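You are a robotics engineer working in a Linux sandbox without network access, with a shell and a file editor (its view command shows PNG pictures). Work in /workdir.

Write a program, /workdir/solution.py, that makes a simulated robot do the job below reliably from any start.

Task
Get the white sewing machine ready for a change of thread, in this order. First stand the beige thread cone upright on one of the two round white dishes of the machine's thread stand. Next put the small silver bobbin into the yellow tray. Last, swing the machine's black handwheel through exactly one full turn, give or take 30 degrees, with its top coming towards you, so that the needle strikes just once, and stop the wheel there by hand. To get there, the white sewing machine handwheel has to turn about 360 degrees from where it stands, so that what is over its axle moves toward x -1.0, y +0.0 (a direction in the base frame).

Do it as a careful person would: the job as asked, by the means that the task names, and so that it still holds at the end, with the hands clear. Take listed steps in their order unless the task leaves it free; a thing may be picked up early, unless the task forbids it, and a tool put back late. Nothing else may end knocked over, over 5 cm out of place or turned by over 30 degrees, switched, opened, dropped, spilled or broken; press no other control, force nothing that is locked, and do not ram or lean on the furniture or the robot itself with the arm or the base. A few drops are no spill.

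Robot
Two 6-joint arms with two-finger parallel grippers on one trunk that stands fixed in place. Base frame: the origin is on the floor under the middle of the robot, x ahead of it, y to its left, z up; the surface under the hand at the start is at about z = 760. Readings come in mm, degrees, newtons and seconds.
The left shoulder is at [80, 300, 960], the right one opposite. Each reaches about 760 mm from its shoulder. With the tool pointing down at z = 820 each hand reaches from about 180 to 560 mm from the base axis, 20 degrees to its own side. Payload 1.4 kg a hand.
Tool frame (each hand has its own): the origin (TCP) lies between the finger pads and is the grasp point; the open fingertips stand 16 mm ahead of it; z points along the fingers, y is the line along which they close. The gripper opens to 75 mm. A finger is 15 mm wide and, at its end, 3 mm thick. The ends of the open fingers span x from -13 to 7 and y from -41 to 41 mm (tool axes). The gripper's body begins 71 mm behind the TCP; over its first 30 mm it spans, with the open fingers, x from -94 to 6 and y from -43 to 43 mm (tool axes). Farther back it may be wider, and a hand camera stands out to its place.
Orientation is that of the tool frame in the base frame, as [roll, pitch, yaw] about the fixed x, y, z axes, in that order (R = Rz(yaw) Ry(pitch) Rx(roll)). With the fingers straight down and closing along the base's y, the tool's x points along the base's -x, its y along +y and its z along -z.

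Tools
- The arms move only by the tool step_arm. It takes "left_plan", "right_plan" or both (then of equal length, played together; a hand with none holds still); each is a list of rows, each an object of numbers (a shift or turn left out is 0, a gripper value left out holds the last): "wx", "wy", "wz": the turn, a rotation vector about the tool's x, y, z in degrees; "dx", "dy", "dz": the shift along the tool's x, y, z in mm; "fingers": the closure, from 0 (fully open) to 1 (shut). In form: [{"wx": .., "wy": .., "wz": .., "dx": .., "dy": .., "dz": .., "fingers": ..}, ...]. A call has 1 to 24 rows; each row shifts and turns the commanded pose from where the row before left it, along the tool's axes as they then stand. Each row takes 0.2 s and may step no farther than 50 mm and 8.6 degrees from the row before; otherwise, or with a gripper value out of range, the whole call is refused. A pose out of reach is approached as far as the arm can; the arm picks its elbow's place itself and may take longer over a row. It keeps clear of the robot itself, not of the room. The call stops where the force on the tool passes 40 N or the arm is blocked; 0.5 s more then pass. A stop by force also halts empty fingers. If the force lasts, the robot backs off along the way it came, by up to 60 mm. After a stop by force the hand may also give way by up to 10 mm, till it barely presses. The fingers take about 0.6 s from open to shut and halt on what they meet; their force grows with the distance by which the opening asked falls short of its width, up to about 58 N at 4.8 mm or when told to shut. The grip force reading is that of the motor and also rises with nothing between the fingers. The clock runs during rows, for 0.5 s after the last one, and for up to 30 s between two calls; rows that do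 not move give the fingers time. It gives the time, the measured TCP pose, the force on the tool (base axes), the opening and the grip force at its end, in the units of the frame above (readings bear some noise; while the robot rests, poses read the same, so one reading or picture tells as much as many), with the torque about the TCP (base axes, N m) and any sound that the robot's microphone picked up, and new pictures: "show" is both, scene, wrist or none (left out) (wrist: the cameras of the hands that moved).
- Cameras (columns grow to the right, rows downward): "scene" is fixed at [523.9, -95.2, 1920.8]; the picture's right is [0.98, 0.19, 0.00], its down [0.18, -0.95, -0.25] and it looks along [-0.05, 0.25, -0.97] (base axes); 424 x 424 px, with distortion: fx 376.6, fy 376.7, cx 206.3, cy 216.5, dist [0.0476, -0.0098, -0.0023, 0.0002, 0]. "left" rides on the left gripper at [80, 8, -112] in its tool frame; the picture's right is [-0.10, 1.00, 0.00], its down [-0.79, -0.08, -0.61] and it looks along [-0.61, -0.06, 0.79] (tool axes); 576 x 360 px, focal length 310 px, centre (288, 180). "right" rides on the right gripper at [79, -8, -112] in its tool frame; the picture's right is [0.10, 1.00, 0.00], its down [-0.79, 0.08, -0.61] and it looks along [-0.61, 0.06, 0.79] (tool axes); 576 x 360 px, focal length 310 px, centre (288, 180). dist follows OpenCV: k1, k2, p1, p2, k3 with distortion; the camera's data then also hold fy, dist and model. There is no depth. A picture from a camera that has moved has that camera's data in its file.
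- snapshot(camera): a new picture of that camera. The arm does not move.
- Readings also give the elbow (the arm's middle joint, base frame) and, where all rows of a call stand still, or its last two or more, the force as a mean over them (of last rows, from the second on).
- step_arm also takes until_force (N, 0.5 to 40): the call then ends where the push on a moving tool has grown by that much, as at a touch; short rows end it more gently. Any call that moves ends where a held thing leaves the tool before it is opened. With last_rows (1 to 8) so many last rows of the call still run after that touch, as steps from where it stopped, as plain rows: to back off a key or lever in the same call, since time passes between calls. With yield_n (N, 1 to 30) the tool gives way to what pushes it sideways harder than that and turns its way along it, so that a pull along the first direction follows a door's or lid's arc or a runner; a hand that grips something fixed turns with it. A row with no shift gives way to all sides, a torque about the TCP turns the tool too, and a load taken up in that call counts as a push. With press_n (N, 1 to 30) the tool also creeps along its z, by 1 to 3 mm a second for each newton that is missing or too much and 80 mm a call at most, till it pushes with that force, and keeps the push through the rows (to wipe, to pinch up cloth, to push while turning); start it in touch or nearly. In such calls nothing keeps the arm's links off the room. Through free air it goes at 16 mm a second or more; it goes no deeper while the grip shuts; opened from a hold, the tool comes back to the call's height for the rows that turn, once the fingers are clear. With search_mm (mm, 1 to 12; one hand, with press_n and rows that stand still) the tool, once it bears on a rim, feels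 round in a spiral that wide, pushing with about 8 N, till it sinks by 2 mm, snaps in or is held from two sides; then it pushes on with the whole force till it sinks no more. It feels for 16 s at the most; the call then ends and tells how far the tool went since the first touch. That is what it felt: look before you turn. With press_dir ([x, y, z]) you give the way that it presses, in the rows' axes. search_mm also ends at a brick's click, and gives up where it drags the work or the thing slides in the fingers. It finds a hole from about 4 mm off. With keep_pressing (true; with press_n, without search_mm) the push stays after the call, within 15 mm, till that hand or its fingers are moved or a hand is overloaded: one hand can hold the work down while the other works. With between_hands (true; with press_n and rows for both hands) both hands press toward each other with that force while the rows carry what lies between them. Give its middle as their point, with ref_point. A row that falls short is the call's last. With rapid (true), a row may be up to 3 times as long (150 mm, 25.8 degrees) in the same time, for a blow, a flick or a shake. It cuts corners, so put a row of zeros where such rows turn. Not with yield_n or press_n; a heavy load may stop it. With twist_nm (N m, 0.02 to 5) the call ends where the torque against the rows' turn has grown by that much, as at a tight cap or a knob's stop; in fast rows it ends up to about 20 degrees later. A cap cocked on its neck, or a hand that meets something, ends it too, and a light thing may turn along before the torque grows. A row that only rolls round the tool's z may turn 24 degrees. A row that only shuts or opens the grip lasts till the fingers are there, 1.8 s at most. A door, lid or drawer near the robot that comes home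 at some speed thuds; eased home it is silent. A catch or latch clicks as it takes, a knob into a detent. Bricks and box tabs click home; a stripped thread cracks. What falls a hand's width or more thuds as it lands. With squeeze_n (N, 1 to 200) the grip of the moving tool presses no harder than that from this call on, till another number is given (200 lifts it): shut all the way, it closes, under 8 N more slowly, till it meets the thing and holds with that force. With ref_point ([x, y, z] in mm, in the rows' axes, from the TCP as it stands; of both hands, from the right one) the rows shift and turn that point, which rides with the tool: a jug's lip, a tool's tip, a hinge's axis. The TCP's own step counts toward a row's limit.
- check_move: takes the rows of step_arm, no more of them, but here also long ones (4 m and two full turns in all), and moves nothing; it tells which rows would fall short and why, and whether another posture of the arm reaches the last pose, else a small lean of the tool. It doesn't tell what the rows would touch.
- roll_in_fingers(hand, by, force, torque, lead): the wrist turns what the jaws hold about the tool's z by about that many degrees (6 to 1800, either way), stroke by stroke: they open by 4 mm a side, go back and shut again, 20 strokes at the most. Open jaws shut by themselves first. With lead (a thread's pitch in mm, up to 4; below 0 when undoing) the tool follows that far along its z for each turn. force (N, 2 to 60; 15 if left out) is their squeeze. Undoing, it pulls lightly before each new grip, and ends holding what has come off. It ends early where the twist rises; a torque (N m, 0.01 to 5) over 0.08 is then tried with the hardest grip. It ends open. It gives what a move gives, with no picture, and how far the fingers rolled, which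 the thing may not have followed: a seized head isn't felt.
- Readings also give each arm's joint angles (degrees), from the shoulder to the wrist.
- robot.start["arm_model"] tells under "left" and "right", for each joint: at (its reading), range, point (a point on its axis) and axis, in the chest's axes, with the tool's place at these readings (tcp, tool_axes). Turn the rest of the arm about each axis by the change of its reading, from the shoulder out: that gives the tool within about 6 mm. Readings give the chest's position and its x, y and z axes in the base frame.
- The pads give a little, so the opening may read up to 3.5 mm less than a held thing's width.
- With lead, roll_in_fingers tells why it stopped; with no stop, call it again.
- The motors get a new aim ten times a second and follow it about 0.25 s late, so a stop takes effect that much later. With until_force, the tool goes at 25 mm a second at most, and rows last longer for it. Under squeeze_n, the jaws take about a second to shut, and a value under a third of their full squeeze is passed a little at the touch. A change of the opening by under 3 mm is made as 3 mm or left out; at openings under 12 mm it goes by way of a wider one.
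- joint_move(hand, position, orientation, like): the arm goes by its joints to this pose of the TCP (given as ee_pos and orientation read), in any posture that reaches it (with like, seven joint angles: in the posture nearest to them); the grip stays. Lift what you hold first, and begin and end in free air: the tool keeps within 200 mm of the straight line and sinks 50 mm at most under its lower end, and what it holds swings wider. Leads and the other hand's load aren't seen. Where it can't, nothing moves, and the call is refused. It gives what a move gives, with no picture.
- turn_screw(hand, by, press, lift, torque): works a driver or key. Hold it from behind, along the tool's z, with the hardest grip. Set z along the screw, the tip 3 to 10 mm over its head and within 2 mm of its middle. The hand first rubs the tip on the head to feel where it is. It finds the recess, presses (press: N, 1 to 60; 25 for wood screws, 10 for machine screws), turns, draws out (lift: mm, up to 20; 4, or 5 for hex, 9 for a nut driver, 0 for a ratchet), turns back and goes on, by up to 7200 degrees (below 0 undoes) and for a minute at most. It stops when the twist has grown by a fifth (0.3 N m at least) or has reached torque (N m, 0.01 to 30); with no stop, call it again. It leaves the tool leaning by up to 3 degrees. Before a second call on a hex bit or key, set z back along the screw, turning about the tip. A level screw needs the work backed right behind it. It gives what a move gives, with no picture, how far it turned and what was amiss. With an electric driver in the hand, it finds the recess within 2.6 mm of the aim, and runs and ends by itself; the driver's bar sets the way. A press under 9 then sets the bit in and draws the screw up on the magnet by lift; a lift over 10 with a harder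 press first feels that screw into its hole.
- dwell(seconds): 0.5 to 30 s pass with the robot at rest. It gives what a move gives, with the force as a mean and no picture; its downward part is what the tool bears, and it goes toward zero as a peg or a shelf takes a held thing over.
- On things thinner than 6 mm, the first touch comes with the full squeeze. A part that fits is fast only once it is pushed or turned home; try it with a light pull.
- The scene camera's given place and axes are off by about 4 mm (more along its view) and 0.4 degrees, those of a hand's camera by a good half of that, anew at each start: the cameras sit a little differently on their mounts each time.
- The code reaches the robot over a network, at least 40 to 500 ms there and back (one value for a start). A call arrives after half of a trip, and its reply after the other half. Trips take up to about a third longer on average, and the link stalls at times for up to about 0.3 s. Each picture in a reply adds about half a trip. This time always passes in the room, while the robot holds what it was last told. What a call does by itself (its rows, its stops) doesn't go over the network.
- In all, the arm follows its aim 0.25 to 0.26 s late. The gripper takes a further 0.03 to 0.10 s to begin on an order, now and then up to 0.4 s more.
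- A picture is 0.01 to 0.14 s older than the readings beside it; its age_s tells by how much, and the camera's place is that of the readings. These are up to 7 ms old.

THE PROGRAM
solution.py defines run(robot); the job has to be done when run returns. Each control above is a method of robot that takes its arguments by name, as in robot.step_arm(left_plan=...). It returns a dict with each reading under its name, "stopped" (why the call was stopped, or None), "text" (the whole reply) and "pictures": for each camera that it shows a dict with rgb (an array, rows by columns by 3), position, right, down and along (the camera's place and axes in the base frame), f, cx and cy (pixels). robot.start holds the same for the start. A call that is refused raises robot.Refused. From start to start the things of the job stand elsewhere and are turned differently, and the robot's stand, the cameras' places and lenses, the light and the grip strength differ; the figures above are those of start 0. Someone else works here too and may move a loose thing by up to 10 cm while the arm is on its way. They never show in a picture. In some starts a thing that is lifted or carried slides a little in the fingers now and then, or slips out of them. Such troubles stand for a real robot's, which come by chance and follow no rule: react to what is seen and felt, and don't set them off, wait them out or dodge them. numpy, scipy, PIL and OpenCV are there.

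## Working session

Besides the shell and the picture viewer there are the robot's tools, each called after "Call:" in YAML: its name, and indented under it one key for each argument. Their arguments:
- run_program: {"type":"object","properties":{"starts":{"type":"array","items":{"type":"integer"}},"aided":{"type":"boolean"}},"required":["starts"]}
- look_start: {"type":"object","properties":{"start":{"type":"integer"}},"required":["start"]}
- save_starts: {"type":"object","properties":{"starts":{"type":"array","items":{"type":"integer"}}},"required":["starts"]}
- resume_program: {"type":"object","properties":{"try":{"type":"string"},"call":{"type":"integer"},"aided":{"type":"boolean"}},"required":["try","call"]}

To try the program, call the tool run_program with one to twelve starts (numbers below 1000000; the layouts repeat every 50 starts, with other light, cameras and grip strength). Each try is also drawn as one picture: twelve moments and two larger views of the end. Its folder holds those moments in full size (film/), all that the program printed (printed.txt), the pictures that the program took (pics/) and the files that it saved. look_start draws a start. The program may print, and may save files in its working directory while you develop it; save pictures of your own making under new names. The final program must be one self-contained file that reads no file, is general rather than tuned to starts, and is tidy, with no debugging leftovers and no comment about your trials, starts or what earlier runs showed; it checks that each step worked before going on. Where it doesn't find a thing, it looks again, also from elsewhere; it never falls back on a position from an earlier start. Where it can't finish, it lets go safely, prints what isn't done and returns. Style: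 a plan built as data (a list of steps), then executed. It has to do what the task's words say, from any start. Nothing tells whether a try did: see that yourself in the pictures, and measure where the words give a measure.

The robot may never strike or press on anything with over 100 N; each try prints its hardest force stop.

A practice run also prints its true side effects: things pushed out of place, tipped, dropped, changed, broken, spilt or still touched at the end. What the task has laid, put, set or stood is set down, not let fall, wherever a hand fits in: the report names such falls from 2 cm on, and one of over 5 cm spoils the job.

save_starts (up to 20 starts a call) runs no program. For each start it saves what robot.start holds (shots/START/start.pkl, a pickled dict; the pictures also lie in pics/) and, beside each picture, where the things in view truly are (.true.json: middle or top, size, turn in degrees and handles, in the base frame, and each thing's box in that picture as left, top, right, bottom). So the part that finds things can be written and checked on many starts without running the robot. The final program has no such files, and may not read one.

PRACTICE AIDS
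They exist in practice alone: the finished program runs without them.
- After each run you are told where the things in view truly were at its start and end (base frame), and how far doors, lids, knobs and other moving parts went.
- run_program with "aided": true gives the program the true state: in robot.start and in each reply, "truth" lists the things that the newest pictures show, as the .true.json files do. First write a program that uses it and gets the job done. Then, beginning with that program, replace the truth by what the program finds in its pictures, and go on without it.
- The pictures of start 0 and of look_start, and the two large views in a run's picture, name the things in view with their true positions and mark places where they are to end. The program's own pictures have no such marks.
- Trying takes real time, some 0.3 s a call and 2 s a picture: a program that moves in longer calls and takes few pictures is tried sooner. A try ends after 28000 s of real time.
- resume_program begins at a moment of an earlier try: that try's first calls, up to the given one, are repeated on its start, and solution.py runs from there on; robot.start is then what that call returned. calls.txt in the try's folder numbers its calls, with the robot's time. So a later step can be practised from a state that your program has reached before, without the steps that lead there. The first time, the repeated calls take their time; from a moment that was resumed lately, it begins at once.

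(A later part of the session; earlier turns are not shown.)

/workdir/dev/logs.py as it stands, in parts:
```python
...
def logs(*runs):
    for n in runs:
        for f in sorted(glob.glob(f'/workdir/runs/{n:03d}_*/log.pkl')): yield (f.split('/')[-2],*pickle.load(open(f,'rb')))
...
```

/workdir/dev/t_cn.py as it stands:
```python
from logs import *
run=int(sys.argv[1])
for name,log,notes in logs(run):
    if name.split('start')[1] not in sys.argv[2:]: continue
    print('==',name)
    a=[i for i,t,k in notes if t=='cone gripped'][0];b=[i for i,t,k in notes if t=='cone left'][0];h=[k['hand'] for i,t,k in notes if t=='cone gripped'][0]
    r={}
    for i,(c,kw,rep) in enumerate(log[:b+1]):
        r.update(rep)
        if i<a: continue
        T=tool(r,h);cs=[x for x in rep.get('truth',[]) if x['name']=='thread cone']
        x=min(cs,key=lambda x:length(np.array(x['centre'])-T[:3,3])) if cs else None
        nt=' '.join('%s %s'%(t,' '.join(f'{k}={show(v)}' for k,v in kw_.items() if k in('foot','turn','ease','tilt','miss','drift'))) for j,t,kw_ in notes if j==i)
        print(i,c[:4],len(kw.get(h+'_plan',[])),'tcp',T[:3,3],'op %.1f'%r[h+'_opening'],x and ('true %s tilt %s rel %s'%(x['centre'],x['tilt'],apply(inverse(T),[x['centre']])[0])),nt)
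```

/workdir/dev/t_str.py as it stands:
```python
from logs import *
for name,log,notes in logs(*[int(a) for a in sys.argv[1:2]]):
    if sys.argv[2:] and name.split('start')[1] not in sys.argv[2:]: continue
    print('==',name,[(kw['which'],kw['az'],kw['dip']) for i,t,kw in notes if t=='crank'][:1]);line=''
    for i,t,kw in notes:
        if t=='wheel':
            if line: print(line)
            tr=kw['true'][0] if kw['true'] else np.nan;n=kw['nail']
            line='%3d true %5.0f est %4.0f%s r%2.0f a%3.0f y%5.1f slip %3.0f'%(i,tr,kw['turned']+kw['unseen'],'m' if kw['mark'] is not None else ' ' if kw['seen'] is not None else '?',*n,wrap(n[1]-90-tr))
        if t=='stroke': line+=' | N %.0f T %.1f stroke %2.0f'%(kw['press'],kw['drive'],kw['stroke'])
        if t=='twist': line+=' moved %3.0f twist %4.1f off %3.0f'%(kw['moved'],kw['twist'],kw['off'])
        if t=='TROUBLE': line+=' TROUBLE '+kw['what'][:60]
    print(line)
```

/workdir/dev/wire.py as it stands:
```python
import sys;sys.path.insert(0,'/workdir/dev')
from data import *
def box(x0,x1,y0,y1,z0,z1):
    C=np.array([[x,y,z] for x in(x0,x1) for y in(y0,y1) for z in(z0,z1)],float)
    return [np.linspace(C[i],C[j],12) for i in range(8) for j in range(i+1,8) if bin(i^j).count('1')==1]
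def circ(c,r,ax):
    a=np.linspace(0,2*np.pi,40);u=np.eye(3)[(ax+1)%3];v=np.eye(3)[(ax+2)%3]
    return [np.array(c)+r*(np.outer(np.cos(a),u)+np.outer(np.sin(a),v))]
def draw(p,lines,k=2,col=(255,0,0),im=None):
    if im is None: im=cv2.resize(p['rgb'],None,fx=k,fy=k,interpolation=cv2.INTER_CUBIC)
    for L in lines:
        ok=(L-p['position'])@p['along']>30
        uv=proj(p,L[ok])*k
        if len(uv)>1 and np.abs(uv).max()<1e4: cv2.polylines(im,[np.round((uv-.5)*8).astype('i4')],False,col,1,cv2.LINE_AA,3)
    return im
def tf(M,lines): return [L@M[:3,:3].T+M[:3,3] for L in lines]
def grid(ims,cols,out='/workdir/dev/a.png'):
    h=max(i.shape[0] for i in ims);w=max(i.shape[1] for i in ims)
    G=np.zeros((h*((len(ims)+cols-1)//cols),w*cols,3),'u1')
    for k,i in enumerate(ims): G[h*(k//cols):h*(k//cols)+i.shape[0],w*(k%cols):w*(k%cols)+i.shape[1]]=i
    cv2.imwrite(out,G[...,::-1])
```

```bash
cd /workdir/dev; python t_sum.py 32 | cut -c1-260; python t_str.py 32 241; python - <<'E'
from logs import *
for name,log,notes in logs(32):
    if name.endswith('241'): print([round(k['bend'],1) for i,t,k in notes if t=='stroke'])
E
python t_cn.py 32 200 | cut -c1-200 | tail -22
```

```text
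200 maxF 19@30 cg l1.07 pl 0.53 down[3, -1, 12] | bg 0.66 left -70.0 80.0 0.77 0.80 0.82 T(-0 1 z-0 g-0) down[0, 0, 4] | cr 0.33 l strokes 17 N12 T3.5 unmarked 5 est 354 true [354.5]
203 maxF 19@107 cg l0.98 pl 0.39 down[1, 0, 8] | bg 0.65 left -70.0 80.0 0.75 0.79 0.80 T(0 -0 z-2 g-3) down[1, -1, 5] | cr 0.40 r strokes 15 N11 T3.3 unmarked 5 est 355 true [355.1]
206 maxF 17@117 cg r1.04 pl 0.53 down[4, 3, 5] | bg 0.70 right 10.0 80.0 0.70 0.17 TROUBLE@46 the bobbin is not where it seemed to be | bg 0.56 right -90.0 70.0 0.79 0.66 0.77 T(4 -6 z-1 g0) down[-2, 3, 4] | cr 0.58 r strokes 16 N11 T3.1 unmarked 3 est 362 tru
239 maxF 18@76 cg r1.23 pl 0.65 down[8, 2, 5] | bg 0.57 left -10.0 90.0 0.65 0.54 0.80 T(2 -0 z-1 g2) down[3, -3, 1] | cr 0.69 r strokes 15 N11 T3.3 unmarked 6 est 356 true [356.6]
240 maxF 19@25 cg r1.04 pl 0.55 down[7, 0, 6] | bg 0.70 right 10.0 80.0 0.78 0.82 0.80 T(-0 0 z-0 g0) down[0, 2, 3] | cr 0.59 r strokes 18 N10 T2.9 unmarked 5 est 357 true [357.0]
241 maxF 20@136 stops [111] cg l0.93 pl 0.46 down[4, 0, 8] | bg 0.65 left -50.0 70.0 0.78 0.74 0.68 T(-2 -2 z-2 g-1) down[1, 1, 3] | cr 0.35 r TROUBLE@111 stopped in row 7 (right hand): the arm was bl | cr 0.35 r strokes 15 N10 T3.2 unmarked 10 est 361 true [3
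243 maxF 16@28 cg r1.03 pl 0.50 down[3, 2, 3] | bg 0.70 right 30.0 80.0 0.64 0.56 0.56 T(-1 -0 z0 g-1) down[1, 4, 2] | cr 0.69 r strokes 16 N11 T3.0 unmarked 4 est 361 true [360.8]
245 maxF 21@86 cg r1.24 pl 0.70 down[9, 0, -1] | bg 0.63 left -40.0 70.0 0.71 0.80 0.77 T(-1 0 z-1 g-2) down[8, -2, 6] | cr 0.69 r strokes 16 N11 T4.2 unmarked 7 est 368 true [367.1]
== 032_start241 [('right', np.float64(60.0), np.float64(5.0))]
 88 true    -0 est    0m r40 a 90 y-71.9 slip  -0
 91 true    -0 est    1m r38 a 90 y-20.0 slip   0
 94 true     0 est    2m r39 a 89 y  0.0 slip  -1 | N 9 T 2.3 stroke 25 moved  18 twist  6.4 off  44
 96 true    18 est   23m r39 a107 y -0.0 slip  -2 | N 9 T 2.6 stroke 25 moved  19 twist  5.3 off  36
 98 true    40 est   42? r40 a126 y  0.0 slip  -4 | N 9 T 2.8 stroke 25 moved  22 twist  4.8 off  30
100 true    64 est   65? r40 a148 y -0.0 slip  -6 | N 9 T 2.9 stroke 25 moved  21 twist  5.3 off  31
102 true    86 est   86? r38 a169 y  0.0 slip  -7 | N 9 T 3.1 stroke 25 moved  22 twist  7.0 off  40
104 true   108 est  108  r35 a191 y -0.0 slip  -7 | N 9 T 3.2 stroke 25 moved  30 twist  9.1 off  53
106 true   135 est  138? r32 a221 y  0.0 slip  -4 | N 9 T 3.0 stroke 25 moved  53 twist 10.2 off  60
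108 true   177 est  191  r29 a275 y  0.0 slip   8 | N 9 T 1.9 stroke 25 moved  14 twist 10.3 off  73
110 true   186 est  205  r28 a289 y -0.0 slip  12 | N 9 T 2.3 stroke 25 TROUBLE stopped in row 7 (right hand): the arm was blocked (hand on 
123 true   193 est  200  r39 a 87 y-69.4 slip 164
126 true   193 est  200  r37 a177 y-67.7 slip -106
131 true   193 est  191m r38 a265 y-70.3 slip -17
135 true   193 est  190m r38 a283 y-19.6 slip   0
138 true   192 est  189m r42 a288 y  0.0 slip   6 | N 9 T 2.3 stroke 25 moved  28 twist  9.9 off  74
140 true   215 est  212m r45 a316 y  0.0 slip  11 | N 10 T 2.2 stroke 25 moved  26 twist  9.9 off  74
142 true   246 est  243m r50 a343 y  0.0 slip   7 | N 9 T 2.1 stroke 25 moved  23 twist  9.1 off  69
144 true   277 est  275m r54 a  6 y  0.0 slip  -1 | N 9 T 2.2 stroke 25 moved  27 twist  8.2 off  63
146 true   313 est  302  r54 a 33 y -0.0 slip -10 | N 9 T 2.1 stroke 23 moved  28 twist  6.9 off  55
148 true   344 est  345m r55 a 61 y -0.0 slip -13 | N 9 T 1.9 stroke  7 moved  15 twist  6.3 off  50
150 true   360 est  364m r56 a 76 y  0.0 slip -14
156 true   360 est  361m r38 a 90 y-69.2 slip  -1
[np.float64(8.0), np.float64(7.1), np.float64(5.7), np.float64(5.1), np.float64(6.8), np.float64(9.1), np.float64(11.1), np.float64(10.7), np.float64(11.4), np.float64(11.5), np.float64(11.7), np.float64(11.1), np.float64(10.7), np.float64(10.0), np.float64(8.8)]
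== 032_start200
24 snap 0 tcp [635.4 101.1 881.1] op 41.8 true [620.0, 99.0, 854.0] tilt 0 rel [30.2 -7.4 -3.5] cone gripped 
25 step 4 tcp [635.9 101.4 882.1] op 41.8 true [620.0, 100.0, 854.0] tilt 0 rel [31.3 -6.8 -3.9] 
26 step 5 tcp [632.1 102.4 917.2] op 41.8 true [617.0, 101.0, 889.0] tilt 1 rel [31.1 -6.6 -3.9] 
27 step 2 tcp [626.5 103.9 909.5] op 41.8 true [611.0, 104.0, 881.0] tilt 0 rel [31.8 -5.3 -3.7] 
28 snap 0 tcp [626.5 103.9 909.5] op 41.8 true [611.0, 104.0, 881.0] tilt 0 rel [31.8 -5.3 -3.7] cone held foot=[-3.5 3.1 -9.1] turn=[-0.62 6.2 1.48] placing ease=0.53 tilt=[-1.37 0.24] drift=[13.4 3.
29 step 24 tcp [ 749.7  276.3 1120.9] op 41.8 true [740.0, 270.0, 1093.0] tilt 13 rel [29.2 -4.6 -6.1] 
30 step 4 tcp [ 762.2  269.3 1108.7] op 41.8 true [752.0, 265.0, 1081.0] tilt 13 rel [28.9 -3.6 -6.5] 
31 step 2 tcp [ 764.1  269.8 1108.1] op 41.8 true [755.0, 264.0, 1080.0] tilt 14 rel [29.1 -5.1 -5.7] 
32 step 2 tcp [ 765.9  269.2 1105. ] op 41.8 true [757.0, 265.0, 1077.0] tilt 13 rel [28.9 -3.9 -5.5] 
33 snap 0 tcp [ 765.9  269.2 1105. ] op 41.8 true [757.0, 265.0, 1077.0] tilt 13 rel [28.9 -3.9 -5.5] cone held foot=[-0.50 -2.2 5.6] turn=[0.81 -2.3 -0.77]
34 step 4 tcp [ 771.9  269.2 1082.8] op 41.8 true [762.0, 264.0, 1055.0] tilt 13 rel [28.9 -4.9 -6.4] 
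35 step 2 tcp [ 771.9  269.4 1076. ] op 41.8 true [763.0, 264.0, 1048.0] tilt 13 rel [28.9 -5.1 -5.5] 
36 step 2 tcp [ 773.3  269.2 1073.8] op 41.8 true [764.0, 264.0, 1046.0] tilt 14 rel [28.7 -4.9 -6.3] 
37 step 2 tcp [ 774.4  269.6 1073.9] op 41.8 true [766.0, 264.0, 1046.0] tilt 14 rel [28.6 -5.3 -6.1] 
38 step 3 tcp [ 774.4  268.3 1073. ] op 41.8 true [766.0, 264.0, 1046.0] tilt 13 rel [27.6 -4.  -6.2] down miss=[3.0 -1.01 11.8]
39 step 1 tcp [ 774.3  268.2 1072.9] op 42.2 true [766.0, 264.0, 1046.0] tilt 13 rel [27.5 -3.9 -6.1] 
40 step 1 tcp [ 774.3  268.3 1072.8] op 75.0 true [788.0, 263.0, 1041.0] tilt 3 rel [30.6 -4.8 16.3] 
41 step 24 tcp [ 702.   269.7 1081.2] op 75.0 true [784.0, 262.0, 1039.0] tilt 0 rel [34.4 -6.4 85.7] 
42 snap 0 tcp [ 702.   269.7 1081.2] op 75.0 true [784.0, 262.0, 1039.0] tilt 0 rel [34.4 -6.4 85.7] cone left 
```

```bash
cd /workdir; ls; ls dev src; wc -l src/*.py; ls runs | tail -12
```

```text
dev
pics
runs
shots
solution.py
src
start0
dev:
S.py
__pycache__
a.png
b.png
build.py
cache.pkl
data.py
fallback_027.py
harness.py
kin.py
lib0.py
logs.py
m0.png
m12.png
m24.png
m36.png
m48.png
mont.py
src_v1
src_v2
src_v3
t_blk.py
t_blk2.py
t_bob.py
t_bob2.py
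t_bv.py
t_cache.py
t_cn.py
t_cone.py
t_cone2.py
t_crank.py
t_dbg.py
t_dist.py
t_fing.py
t_fric.py
t_m2.py
t_machine.py
t_mv.py
t_pic.py
t_plan.py
t_r2.py
t_raw.py
t_reach.py
t_scene.py
t_sl.py
t_str.py
t_sum.py
t_tab.py
t_things.py
t_tips.py
t_tray.py
t_wheel0.py
t_wr.py
t_wr2.py
t_wv.py
tab.py
wire.py
x1.py
x_fault.py
x_lay.py
x_wheel.py

src:
a_arm.py
b_shapes.py
c_vision.py
d_find.py
e_room.py
f_motion.py
g_job.py
h_cone.py
i_bobbin.py
j_wheel.py
k_run.py
  202 src/a_arm.py
   60 src/b_shapes.py
  240 src/c_vision.py
  268 src/d_find.py
  110 src/e_room.py
  166 src/f_motion.py
  182 src/g_job.py
  197 src/h_cone.py
  178 src/i_bobbin.py
  129 src/j_wheel.py
   68 src/k_run.py
 1800 total
030_start9
031_start1
031_start10
031_start37
032_start200
032_start203
032_start206
032_start239
032_start240
032_start241
032_start243
032_start245
```

```bash
cd /workdir; cat src/j_wheel.py src/k_run.py
```

```text
# ---------------------------------------------------------------- the handwheel
# The shut fingertips press on the wheel's face, a quarter turn from its white mark, and take it round like a crank.

FULL_TURN, CLOSE_ENOUGH = 360.0, 18.0
CRANK_RADIUS, CRANK_LEAD, CRANK_PRESS = 38.0, -90.0, 9.0
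MOST_BEND = 12.5                         # how far the push may bend the arm's springy joints, in all
NAIL = np.array([-6.0, 3.0, FINGERTIP])  # the point of the fingertips that meets the wheel


def crank_poses(wheel, slant, angles, gap, radius=CRANK_RADIUS):
    return wheel @ shift(spoke(np.asarray(angles, float), radius) - (0, gap, 0)) @ slant @ shift(-NAIL)


def nail_place(arm, wheel):
    """The angle, gap and radius at which the fingertips are before the wheel's face."""
    x, y, z = apply(inverse(wheel) @ arm.pose, [NAIL])[0]
    return np.degrees(np.arctan2(-x, z)), -y, np.hypot(x, z)


def choose_crank(job, wheel):
    """The hand, and its orientation in the wheel's frame, that go round most easily with reach to spare."""
    azimuths, dips = combinations(np.arange(45.0, 116.0, 5.0), np.arange(0.0, 31.0, 5.0))
    slants = aim(azimuths, dips)
    poses = np.stack([crank_poses(wheel, slants, angle, gap, radius) for angle in range(0, 360, 45)
                      for gap, radius in ((-12.0, CRANK_RADIUS + 14), (60.0, CRANK_RADIUS))], axis=1)
    options = []
    for hand in HANDS:
        ease = job.rig.room_now().ease(hand, poses, 0.0, touching=("wheel", "machine"))
        scores = np.minimum(ease, 0.7) - 0.01 * np.abs(azimuths - 90) - 0.012 * np.abs(dips - 9)
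        options.append((scores.max(), hand, np.argmax(scores)))
    score, hand, best = max(options)
    job.note("crank", score=score, which=hand, az=azimuths[best], dip=dips[best])  # DEV
    if score < -0.6:
        raise Trouble("neither arm reaches the wheel")
    return hand, slants[best]


def read_wheel(job, wheel, reach, leeway=180.0):
    """Look at the wheel and add up how far its mark has come. Gives the wheel's frame and whether the mark showed.

    A mark counts if, within the leeway, it has come no farther than the fingertips have.
    """
    view = job.rig.look(job.arm.hand)
    seen = sight_wheel(view, wheel, reach)
    mark = None if seen is None else find_mark(view, seen)
    odds = 0.0 if mark is None or job.mark is None else wrap(mark - job.mark - job.unseen / 2)
    marked = mark is not None and abs(odds) <= abs(job.unseen) / 2 + leeway
    if marked:
        job.mark, job.turned, job.unseen = mark, job.turned + job.unseen / 2 + odds, 0.0
    nail = apply(inverse(wheel) @ job.arm.pose, [NAIL])[0]  # DEV
    job.note("wheel", wheel=wheel, seen=seen, mark=mark, turned=job.turned, unseen=job.unseen, true=[x["now"] for x in job.rig.readings.get("truth", []) if "handwheel" in x["name"]], nail=[np.hypot(nail[0], nail[2]), np.degrees(np.arctan2(-nail[0], nail[2])) % 360, nail[1]])  # DEV
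    return wheel if seen is None else seen, marked


def turn_left(job):
    return FULL_TURN - job.turned - job.unseen


def face_wheel(job, wheel, slant):
    """Hold the hand before the wheel where its camera sees the mark, and give the wheel's frame."""
    for angle, gap in ((90.0, 70.0), (180.0, 70.0), (270.0, 70.0), (90.0, 40.0), (0.0, 90.0)):
        job.arm.travel(crank_poses(wheel, slant, angle, gap))
        job.arm.settle(4.0)
        wheel, marked = read_wheel(job, wheel, 36.0)
        if marked:
            return wheel
    raise Trouble("the wheel's mark does not show")


def stroke_wheel(job, wheel, slant, stroke, press, drive):
    """Take the wheel on from where the fingertips are; tells by how many degrees they followed."""
    arm = job.arm
    angle, gap, radius = nail_place(arm, wheel)
    if gap < -22 or not 12 < radius < WHEEL_RADIUS + 8:
        raise Trouble("the fingertips have slid from their place on the wheel")
    angles = angle + np.linspace(0, stroke, 6)
    pushes = ((0, press, 0) + spoke(angles + 90, np.sign(stroke) * drive)) @ wheel[:3, :3].T
    poses = crank_poses(wheel, slant, angles, gap, radius)
    path = solve_joints(arm.hand, poses, 12.0)
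    bend = length(rotvec_of(inverse(poses) @ tool_pose(arm.hand, path + spring(arm.hand, path, pushes)))).max()
    job.note("stroke", drive=drive, press=press, stroke=stroke, bend=bend)  # DEV
    try:
        arm.follow(path, 6.0, pushes * min(1.0, MOST_BEND / bend))
    finally:
        followed = wrap(nail_place(arm, wheel)[0] - angle)
        job.unseen += followed
    job.note("twist", moved=followed, twist=length(rotvec_of(inverse(arm.pose) @ arm.command)), off=length((arm.pose - arm.command)[:3, 3]))  # DEV
    return followed


def crank(job, wheel, slant):
    """Take the wheel round to the end of its turn, hold it still there and lift off.

    The drive grows where the fingertips fall short of a stroke, the press where the mark falls short of them.
    """
    arm, seat, way = job.arm, job.mark + CRANK_LEAD, np.sign(turn_left(job))
    press, drive = CRANK_PRESS, 2.3
    arm.slide(crank_poses(wheel, slant, seat, 20.0), 20.0)
    arm.settle()
    wheel = read_wheel(job, wheel, 12.0, 30.0)[0]
    arm.slide(crank_poses(wheel, slant, seat, -4.0))
    arm.rest(press * wheel[:3, 1])
    for _ in range(50):
        expected = turn_left(job)
        read_wheel(job, wheel @ shift([0, -nail_place(arm, wheel)[1], 0]), 9.0, 45.0)
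        if way * turn_left(job) < 5:
            break
        press = np.clip(press + 0.08 * way * (turn_left(job) - expected), max(CRANK_PRESS, 1.6 * drive), 16.0)
        stroke = way * np.clip(0.4 * way * turn_left(job), 7.0, 25.0)
        drive = np.clip(drive + 0.04 * way * (stroke - stroke_wheel(job, wheel, slant, stroke, press, drive)), 0.0, 9.0)
    arm.rest(press * wheel[:3, 1])
    arm.slide(arm.aimed, push=np.zeros(3))
    arm.slide(shift(-30 * wheel[:3, 1]) @ arm.aimed)


def turn_wheel(job):
    wheel = job.rig.machine @ shift(WHEEL_FACE)
    hand, slant = choose_crank(job, wheel)
    job.use(hand).fingers(0.0, 15.0)
    wheel = face_wheel(job, wheel, slant)
    if not wheel_has_turned(job):
        crank(job, wheel, slant)
        face_wheel(job, wheel, slant)


def wheel_has_turned(job):
    return job.unseen == 0 and abs(turn_left(job)) < CLOSE_ENOUGH


# ---------------------------------------------------------------- the plan

Step = namedtuple("Step", "name actions is_done tries")

PLAN = [Step("find the sewing machine", (locate_machine,), lambda job: job.rig.room is not None, 3),
        Step("pick up the thread cone", (take_cone,), lambda job: job.held == "cone" or cone_stands_on_dish(job), 8),
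        Step("stand the cone on a dish", (stand_cone, survey), cone_stands_on_dish, 7),
        Step("pick up the bobbin", (take_bobbin,), lambda job: job.held == "bobbin" or job.bobbin_laid, 14),
        Step("lay the bobbin in the tray", (lay_bobbin, survey), lambda job: job.bobbin_laid, 6),
        Step("turn the handwheel once", (turn_wheel, survey), wheel_has_turned, 6)]


def back_off(job):
    """After trouble, take the hand back into free air, with what it still holds, and look at the table again."""
    arm = job.arm
    if arm is None:
        return
    arm.rest()
    if job.held:
        job.rig.call("dwell", seconds=1.5)
        if arm.opening < 6:
            job.give_up(None)
    elif 6 < arm.opening < 50:
        arm.fingers(WIDEST)
    if arm.refuge is not None:
        arm.slide(arm.refuge)
    glance(job)
    survey(job)


def let_go(job):
    """Put what the hand still holds back where it was taken from."""
    if job.held:
        put_back(job, job.origin)


def attempt(job, name, *actions):
    try:
        for action in actions:
            action(job)
    except (Trouble, ValueError) as trouble:
        job.note("TROUBLE", name=name, what=str(trouble))  # DEV
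        __import__("traceback").print_exc() if isinstance(trouble, ValueError) else None  # DEV
        print(f"{name}: {trouble}")
        return False
    return True


def steps_left(job):
    """The plan from its first step whose result does not hold."""
    return next((PLAN[number:] for number, step in enumerate(PLAN) if not step.is_done(job)), [])


def run(robot):
    job, tries = Job(robot), Counter()
    while left := steps_left(job):
        step = left[0]
        tries[step.name] += 1
        if tries[step.name] > step.tries:
            break
        if not attempt(job, step.name, *step.actions):
            attempt(job, "back off", back_off)
    if job.rig.room is not None:
        attempt(job, "let go", let_go)
        attempt(job, "take the hands away", park_arms)
    print("Not done: " + "; ".join(step.name for step in left if not step.is_done(job)) if left else "Done.")
```

```bash
cd /workdir; cat src/g_job.py src/h_cone.py
```

```text
# ---------------------------------------------------------------- the job's state and the survey

THINGS = ("cone", "tray", "bobbin")
AZIMUTHS = np.arange(-180.0, 180.0, 10.0)
SEARCH_SPOTS = np.array([(x, y, TABLE_TOP) for x, y in ((-170, -170), (50, -170), (-190, 70), (-190, 270), (190, -20))])


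class Job:
    """What is known about the things, and which arm is at work."""

    def __init__(self, robot):
        self.rig = Rig(robot)
        self.arm = None
        self.places = dict.fromkeys(THINGS)  # where each loose thing was last seen
        self.false_leads = []                # places at which the hand's camera did not find the bobbin
        self.failed_grips = []               # the hand and azimuth of each try that did not get it
        self.held = self.hold = None         # the thing in the hand, and its pose in the tool's frame
        self.origin = None                   # the tool's pose when it took that thing
        self.drift = np.zeros(3)             # from where the scene camera sees a thing to where the hand finds it
        self.lean = np.eye(4)                # how an upright thing seems to lean to the hand at work
        self.cone_carried = self.bobbin_laid = False
        self.mark = None                     # the angle at which the wheel's mark was last seen
        self.turned = self.unseen = 0.0      # how far the mark had come by then, and the fingertips since

    def note(self, tag, **kw):  # DEV
        self.rig.robot.note(tag, hand=self.arm and self.arm.hand, fixes=dict(self.rig.camera_fixes), M=self.rig.machine, **kw)  # DEV

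    def use(self, hand):
        """Put an arm to work and the other one out of the way."""
        for other in set(HANDS) - {hand}:
            self.rig.arms[other].park()
        self.arm = self.rig.arms[hand]
        return self.arm

    def record(self, thing, pose):
        """Note a thing's place, or with None that it is unknown, and keep the arms clear of it."""
        room = self.rig.room
        self.places[thing] = pose
        room.remove(thing)
        if thing == "cone" and pose is not None:
            room.put_balls(thing, placed(pose, CONE_BALLS))
        elif thing == "cone" and self.held != thing:
            room.put_boxes(thing, self.rig.machine, CONE_ANYWHERE)
        elif pose is not None:
            room.put_boxes(thing, pose, TRAY_WALLS if thing == "tray" else BOBBIN_BOXES)

    def take_up(self, thing, hold):
        self.held, self.hold = thing, hold
        self.arm.load = placed(hold @ shift(-self.drift[2] * UP), CONE_BALLS) if thing == "cone" else None
        self.record(thing, None)

    def give_up(self, pose):
        """Note that the held thing has left the hand, and where it is if that is known."""
        thing, self.held, self.hold, self.arm.load = self.held, None, None, None
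        self.record(thing, pose)

    def lose_track(self, thing):
        self.record(thing, None)
        return Trouble(f"the {thing} is not where it seemed to be")


def locate_machine(job):
    """Find the machine past the arms, then park them and place it afresh in the open view."""
    rig = job.rig
    for parked in (False, True):
        rig.camera_fixes["scene"], fix = np.eye(4), rig.camera_fixes["scene"]
        view = rig.look("scene")
        found = fit_machine(view, rig.machine) if parked else find_machine(view)
        if found is not None:
            rig.machine, rig.room, fix = found[0], Room(found[0]), inverse(view.pose) @ found[1]
        elif not parked:
            for arm in rig.arms.values():
                arm.slide(backed(arm.aimed, 0.0, 50.0), 25.0)
            raise Trouble("it does not show")
        view.pose, rig.camera_fixes["scene"], rig.overview = view.pose @ fix, fix, view
        for thing in THINGS:
            job.record(thing, None)
        take_stock(job, view, THINGS)
        park_arms(job)


def best_bobbin(job, view):
    """The likeliest place of the bobbin within reach.

    The bed, which has round parts of its own, is less likely, as is a false lead; each of those makes the test stricter.
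    """
    spots = table_spots(job.rig.machine, 2.5)
    spots = spots[spatial.distance.cdist(spots, list(ARM_BASE.values())).min(axis=1) < 740]
    leads = [(likeness - 0.25 * (place[2] > TABLE_TOP + 9)
              - 0.15 * sum(length(place - false) < 25 for false in job.false_leads), place)
             for likeness, place in find_bobbins(view, spots, 5)]
    likeness, place = max(leads, key=lambda lead: lead[0], default=(0.0, None))
    job.note("bobbin leads", scores=[lead[0] for lead in leads], best=place)  # DEV
    return shift(place) if likeness > 0.34 + 0.03 * min(len(job.false_leads), 4) else None


def take_stock(job, view, things):
    """Note where a picture shows the named things."""
    machine, seen = job.rig.machine, {}
    if "cone" in things and job.cone_carried:
        seen["cone"] = find_cone(view, np.vstack([patch(dish, 42, 6) for dish in apply(machine, DISHES)]))
    if "cone" in things and seen.get("cone") is None:
        seen["cone"] = find_cone(view, table_spots(machine, 6.0))
    cone = job.places["cone"] if seen.get("cone") is None else seen["cone"]
    view.covered |= view.shape_mask(machine_shapes(machine))
    view.covered |= view.shape_mask([apply(cone, part[0]) for part in CONE_PARTS if cone is not None], 1)
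    if "tray" in things:
        seen["tray"] = find_tray(view, table_spots(machine, 7.0))
    if "bobbin" in things:
        seen["bobbin"] = best_bobbin(job, view)
    for thing, pose in seen.items():
        if pose is not None:
            job.record(thing, pose)
    job.note("stock", **seen)  # DEV


def glance(job):
    """Take stock with the scene camera, the arms where they are."""
    job.rig.overview = job.rig.look("scene")
    take_stock(job, job.rig.overview, ("tray",) if job.held else THINGS)


def park_arms(job):
    """Park the arms, but for one that holds something; they rise first if they may be near an unseen cone."""
    for arm in job.rig.arms.values():
        if not (job.held and arm is job.arm):
            if job.places["cone"] is None and job.held != "cone":
                arm.rise(975.0)
            arm.park()


def survey(job):
    park_arms(job)
    glance(job)


def locate(job, thing):
    """A thing's pose. If the scene camera has not shown it, the hands' cameras search the table."""
    rig = job.rig
    azimuths, dips = combinations(AZIMUTHS, (60.0, 75.0, 90.0))
    for spot in apply(rig.machine, SEARCH_SPOTS):
        if job.places[thing] is not None:
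            break
        poses = shift(spot) @ aim(azimuths, dips) @ shift([50.0, 0.0, -250.0])
        inward = np.cos(np.radians(azimuths - heading(rig.machine[:3, 3] - spot)))
        options = []
        for hand in [job.arm.hand] if job.held else HANDS:
            scores = np.minimum(rig.room_now().ease(hand, poses[:, None], WIDEST), 0.7) + 0.003 * (dips - 90) + 0.05 * inward
            options.append((scores.max(), hand, np.argmax(scores)))
        score, hand, best = max(options)
        job.note("search", thing=thing, score=score, which=hand, az=azimuths[best], dip=dips[best])  # DEV
        if score > 0:
            arm = job.use(hand)
            arm.travel(poses[best])
            if not job.held:
                arm.fingers(WIDEST)
            take_stock(job, rig.look(hand), (thing,))
    if job.places[thing] is None:
        raise Trouble(f"the {thing} shows nowhere")
    return job.places[thing]


def check_hold(job):
    if job.arm.opening < 6:
        raise Trouble(f"the {job.held} has slipped out of the fingers")


def set_down(job, opening):
    """Lower the held thing till it is borne, and let go of it there."""
    arm = job.arm
    pose = backed(arm.aimed, 0.0, -18.0)  # DEV
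    if not arm.lower_to_touch(45.0):
        raise Trouble(f"nothing bears the {job.held}")
    check_hold(job)
    arm.rest(-0.5 * UP)
    job.note("down", miss=arm.pose[:3, 3] - pose[:3, 3], opening=arm.opening)  # DEV
    place = arm.pose @ job.hold
    arm.fingers(0.0, 4.0)
    arm.fingers(opening)
    job.give_up(place)


# ---------------------------------------------------------------- the cone
# The hand takes it from the side, with the camera toward its foot, and carries it to the dish nearly level.

CONE_WEIGHT = 2.4
PLACE_STAGES = ((6.0, 40.0), (0.0, 5.0), (75.0, 15.0))  # (back, up) from the grip
Way = namedtuple("Way", "height azimuths dips stages")   # stages are (back, up, nod) in the cone's frame
STANDING = Way(108.0, AZIMUTHS, (10.0, 13.0, 16.0, 20.0), ((95.0, 35.0, 20.0), (45.0, 6.0, 4.0), (0.0, 0.0)))
LYING = Way(85.0, (0.0,), (0.0, 5.0, 10.0, 15.0), ((85.0, 0.0), (45.0, 0.0), (0.0, 0.0)))


def is_upright(cone):
    return cone[2, 2] > 0.9


def side_grip(height, azimuth, dip):
    """The tool's pose in the cone's frame."""
    return shift(height * UP) @ aim(azimuth, dip) @ shift([0, 0, 2.0])


def staged(poses, stages):
    return np.stack([backed(poses, *stage) for stage in stages], axis=-3)


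def best_placing(job, hand, hold, lean):
    """The easiest tool pose that stands the held cone on a dish, and its ease.

    At the end of the arm's reach the cone may be a little short of the middle and tipped back.
    """
    dish, azimuth, tip, short = combinations((0, 1), AZIMUTHS, (0.0, 3.0, 6.0, 9.0, 12.0), (0.0, 5.0, 10.0))
    level_hold = hold @ turn(2, heading(inverse(hold)[:3, 2]))
    feet = shift(apply(job.rig.machine, DISHES)[dish] + job.drift) @ turn(2, azimuth) @ shift(np.outer(short, (-1, 0, 0)))
    poses = feet @ lean @ turn(1, -tip) @ inverse(level_hold)
    ease = job.rig.room_now().ease(hand, staged(poses, PLACE_STAGES), WIDEST, ignoring=("cone",))
    sideways = np.abs(wrap(azimuth - heading(feet[:, :3, 3] - ARM_BASE[hand])))
    scores = np.minimum(ease, 0.7) - 0.025 * tip - 0.01 * short - 0.001 * sideways
    return poses[np.argmax(scores)], scores.max()


def best_picking(job, hand, cone, way, dip, roll=0.0):
    """The easiest grip, in the cone's frame, on the cone at that pose, and its ease."""
    grips = side_grip(way.height, np.array(way.azimuths), dip) @ turn(2, roll)
    poses = cone @ staged(grips, way.stages)
    ease = job.rig.room_now().ease(hand, poses, WIDEST, touching=("table",), ignoring=("cone",))
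    ease -= 0.001 * np.abs(wrap(heading(-poses[:, -1, :3, 0] + poses[:, -1, :3, 2]) - heading(cone[:3, 3] - ARM_BASE[hand])))
    return grips[np.argmax(ease)], ease.max()


def placing_eases(job, way):
    """For each hand and dip of the grip, how easily it would stand the cone on a dish."""
    return {(hand, dip): best_placing(job, hand, inverse(side_grip(way.height, 0.0, dip)), np.eye(4))[1]
            for hand in HANDS for dip in way.dips}


def best_carrying(job, cone, way, placings):
    """The score, hand and grip that best get the cone from that pose to a dish."""
    options = []
    for (hand, dip), placing in placings.items():
        if placing > -0.6:
            grip, picking = best_picking(job, hand, cone, way, dip)
            options.append((min(picking, placing + 0.2) + 0.2 * (picking + placing), hand, grip))
    return max(options, key=lambda option: option[0], default=(-9.0, None, None))


def choose_cone_grip(job, cone, way):
    """A hand and a grip that reach a dish too; failing that, any with which the cone can be moved."""
    score, hand, grip = best_carrying(job, cone, way, placing_eases(job, way))
    job.note("cone grip", best=score, which=hand, up=cone[2, 2])  # DEV
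    if score < 0:
        rolls = (0.0,) if way is STANDING else (0.0, 180.0)
        options = [(*best_picking(job, hand, cone, way, dip, roll), hand)
                   for hand in HANDS for dip in (-25.0, -10.0, 0.0, 10.0, 20.0, 30.0, 45.0) for roll in rolls]
        grip, score, hand = max(options, key=lambda option: option[1])
        job.note("cone regrip", best=score, which=hand, grip=rotvec_of(grip))  # DEV
    if score < -0.1:
        raise Trouble("neither arm reaches the cone")
    return hand, grip


def take_cone(job):
    rig, cone = job.rig, locate(job, "cone")
    way = STANDING if is_upright(cone) else LYING
    cone = shift(cone[:3, 3]) if way is STANDING else cone
    job.drift, job.lean, level = np.zeros(3), np.eye(4), apply(cone, [70 * UP])[0, 2]
    hand, grip = choose_cone_grip(job, cone, way)
    arm = job.use(hand)
    arm.travel(cone @ backed(grip, *way.stages[0]))
    arm.fingers(WIDEST)
    from_afar = find_cone(rig.look("scene"), table_spots(rig.machine, 6.0))
    for stage, leaning, tolerance in zip(way.stages, (2.0 if way is STANDING else 6.0, 4.0, 2.0), (45.0, 18.0, 14.0)):
        arm.slide(cone @ backed(grip, *stage))
        arm.settle(3.0)
        seen = sight_cone(rig.look(hand), cone, leaning)
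        job.note("cone seen", leaning=leaning, cone=cone, seen=seen, lean=seen is not None and np.degrees(seen[:2, 2]))  # DEV
        if seen is None or length(apply(seen - cone, [way.height * UP])) > tolerance:
            raise job.lose_track("cone")
        cone = seen
    arm.slide(cone @ grip)
    arm.settle()
    arm.fingers(0.0, 30.0 if way is STANDING else 50.0)
    seen = sight_cone(rig.look(hand), cone, 2.0)
    job.note("cone gripped", cone=cone, seen=seen, opening=arm.opening)  # DEV
    if not 36 < arm.opening < 58:
        raise job.lose_track("cone")
    job.drift[2] = apply(cone, [70 * UP])[0, 2] - level
    if from_afar is not None and length(apply(cone - from_afar, [70 * UP])[0, :2]) < 30:
        job.drift[:2] = apply(cone - from_afar, [70 * UP])[0, :2]
    if way is STANDING:
        facing = turn(2, heading(grip[:3, 2]))
        job.lean = inverse(facing) @ shift(-cone[:3, 3]) @ cone @ facing
    job.origin, job.cone_carried = arm.pose, True
    job.take_up("cone", inverse(arm.pose) @ (cone if seen is None else seen))
    arm.slide(arm.aimed, push=CONE_WEIGHT * UP)
    arm.slide(backed(arm.aimed, 8.0, 30.0 if way is STANDING else 60.0))
    arm.settle(5.0)
    check_cone_hold(job)
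    pinch = inverse(job.hold)[:3, 3]
    if length(pinch[:2]) > 16 or pinch[2] > CONE_THREAD[1][0] - 6:
        set_down(job, WIDEST)
        raise Trouble("the cone has slid to the edge of the fingers")
    arm.refuge = None


def check_cone_hold(job):
    """See that the cone is still in the fingers, and how it sits there. Tells how far its foot has shifted."""
    arm, before = job.arm, job.hold
    check_hold(job)
    view = job.rig.look(arm.hand)
    for leaning in (6.0, 20.0):
        seen = sight_cone(view, arm.pose @ before, leaning)
        job.note("cone held", cone=arm.pose @ before, seen=seen, opening=arm.opening, foot=seen is not None and (inverse(arm.pose) @ seen - before)[:3, 3], turn=seen is not None and rotvec_of(inverse(arm.pose) @ seen @ inverse(before)))  # DEV
        if seen is not None:
            job.take_up("cone", inverse(arm.pose) @ seen)
            break
    return length(job.hold[:3, 3] - before[:3, 3])


def move_cone_within_reach(job):
    """Put the cone back on the table, turned and placed so that it can be taken in a way that reaches a dish."""
    arm, rig, was = job.arm, job.rig, job.origin @ job.hold
    way = STANDING if was[2, 2] > 0.7 else LYING
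    spots = table_spots(rig.machine, 55.0)
    inner = apply(inverse(rig.machine), spots)
    spots = spots[(inner[:, 2] == TABLE_TOP) & (box_gaps(inner, (*TABLE, 0, 2000)) < -100)]
    attitudes = turn(2, AZIMUTHS[::2]) if way is STANDING else lying(AZIMUTHS[::2])
    cones = (shift(spots)[:, None] @ attitudes).reshape(-1, 4, 4)
    poses = cones @ inverse(job.hold @ turn(2, heading(inverse(job.hold)[:3, 2])))
    ease = rig.room_now().ease(arm.hand, staged(poses, ((0, 0), (0, 50))), WIDEST, arm.load, touching=("table",))
    placings, best = placing_eases(job, way), np.argsort(-ease)[:60]
    scores = [min(ease[k], best_carrying(job, shift(cones[k, :3, 3]) if way is STANDING else cones[k], way, placings)[0])
              for k in best]
    job.note("cone shift", score=max(scores), to=cones[best[np.argmax(scores)]])  # DEV
    if max(scores) < 0:
        raise Trouble("there is no place from which an arm gets the cone to a dish")
    put_back(job, poses[best[np.argmax(scores)]])


def put_back(job, pose):
    """Set the held thing down on the table with the tool at that pose, and take the hand away."""
    arm = job.arm
    arm.travel(backed(pose, 0.0, 50.0))
    arm.settle(4.0)
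    arm.slide(backed(pose, 0.0, 18.0))
    set_down(job, WIDEST)
    arm.slide(backed(arm.pose @ shift([0, 0, -65.0]), 0.0, 20.0), push=np.zeros(3))
    arm.refuge = None


def stand_cone(job):
    arm = job.arm
    for _ in range(4):
        place, ease = best_placing(job, arm.hand, job.hold, job.lean)
        job.note("placing", place=place, ease=ease, tilt=np.degrees((place @ job.hold)[:2, 2]), drift=job.drift)  # DEV
        if ease < -0.6:
            return move_cone_within_reach(job)
        arm.push = CONE_WEIGHT * UP
        arm.travel(backed(place, *PLACE_STAGES[0]))
        arm.settle(4.0)
        if check_cone_hold(job) < 10:
            break
    arm.slide(backed(place, 0.0, 18.0))
    set_down(job, WIDEST)
    arm.refuge = backed(arm.pose, *PLACE_STAGES[2])
    arm.slide(arm.refuge, push=np.zeros(3))
    seen = sight_cone(job.rig.look(arm.hand), job.places["cone"], 8.0)
    job.note("cone left", cone=job.places["cone"], seen=seen, lean=seen is not None and np.degrees(seen[:2, 2]))  # DEV
    if seen is None or not is_upright(seen):
        raise job.lose_track("cone")


def cone_stands_on_dish(job):
    cone = job.places["cone"]
    if cone is None or not is_upright(cone):
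        return False
    misses = cone[:3, 3] - apply(job.rig.machine, DISHES)
    return bool(np.any((length(misses[:, :2]) < 36) & (np.abs(misses[:, 2]) < 40)))
```

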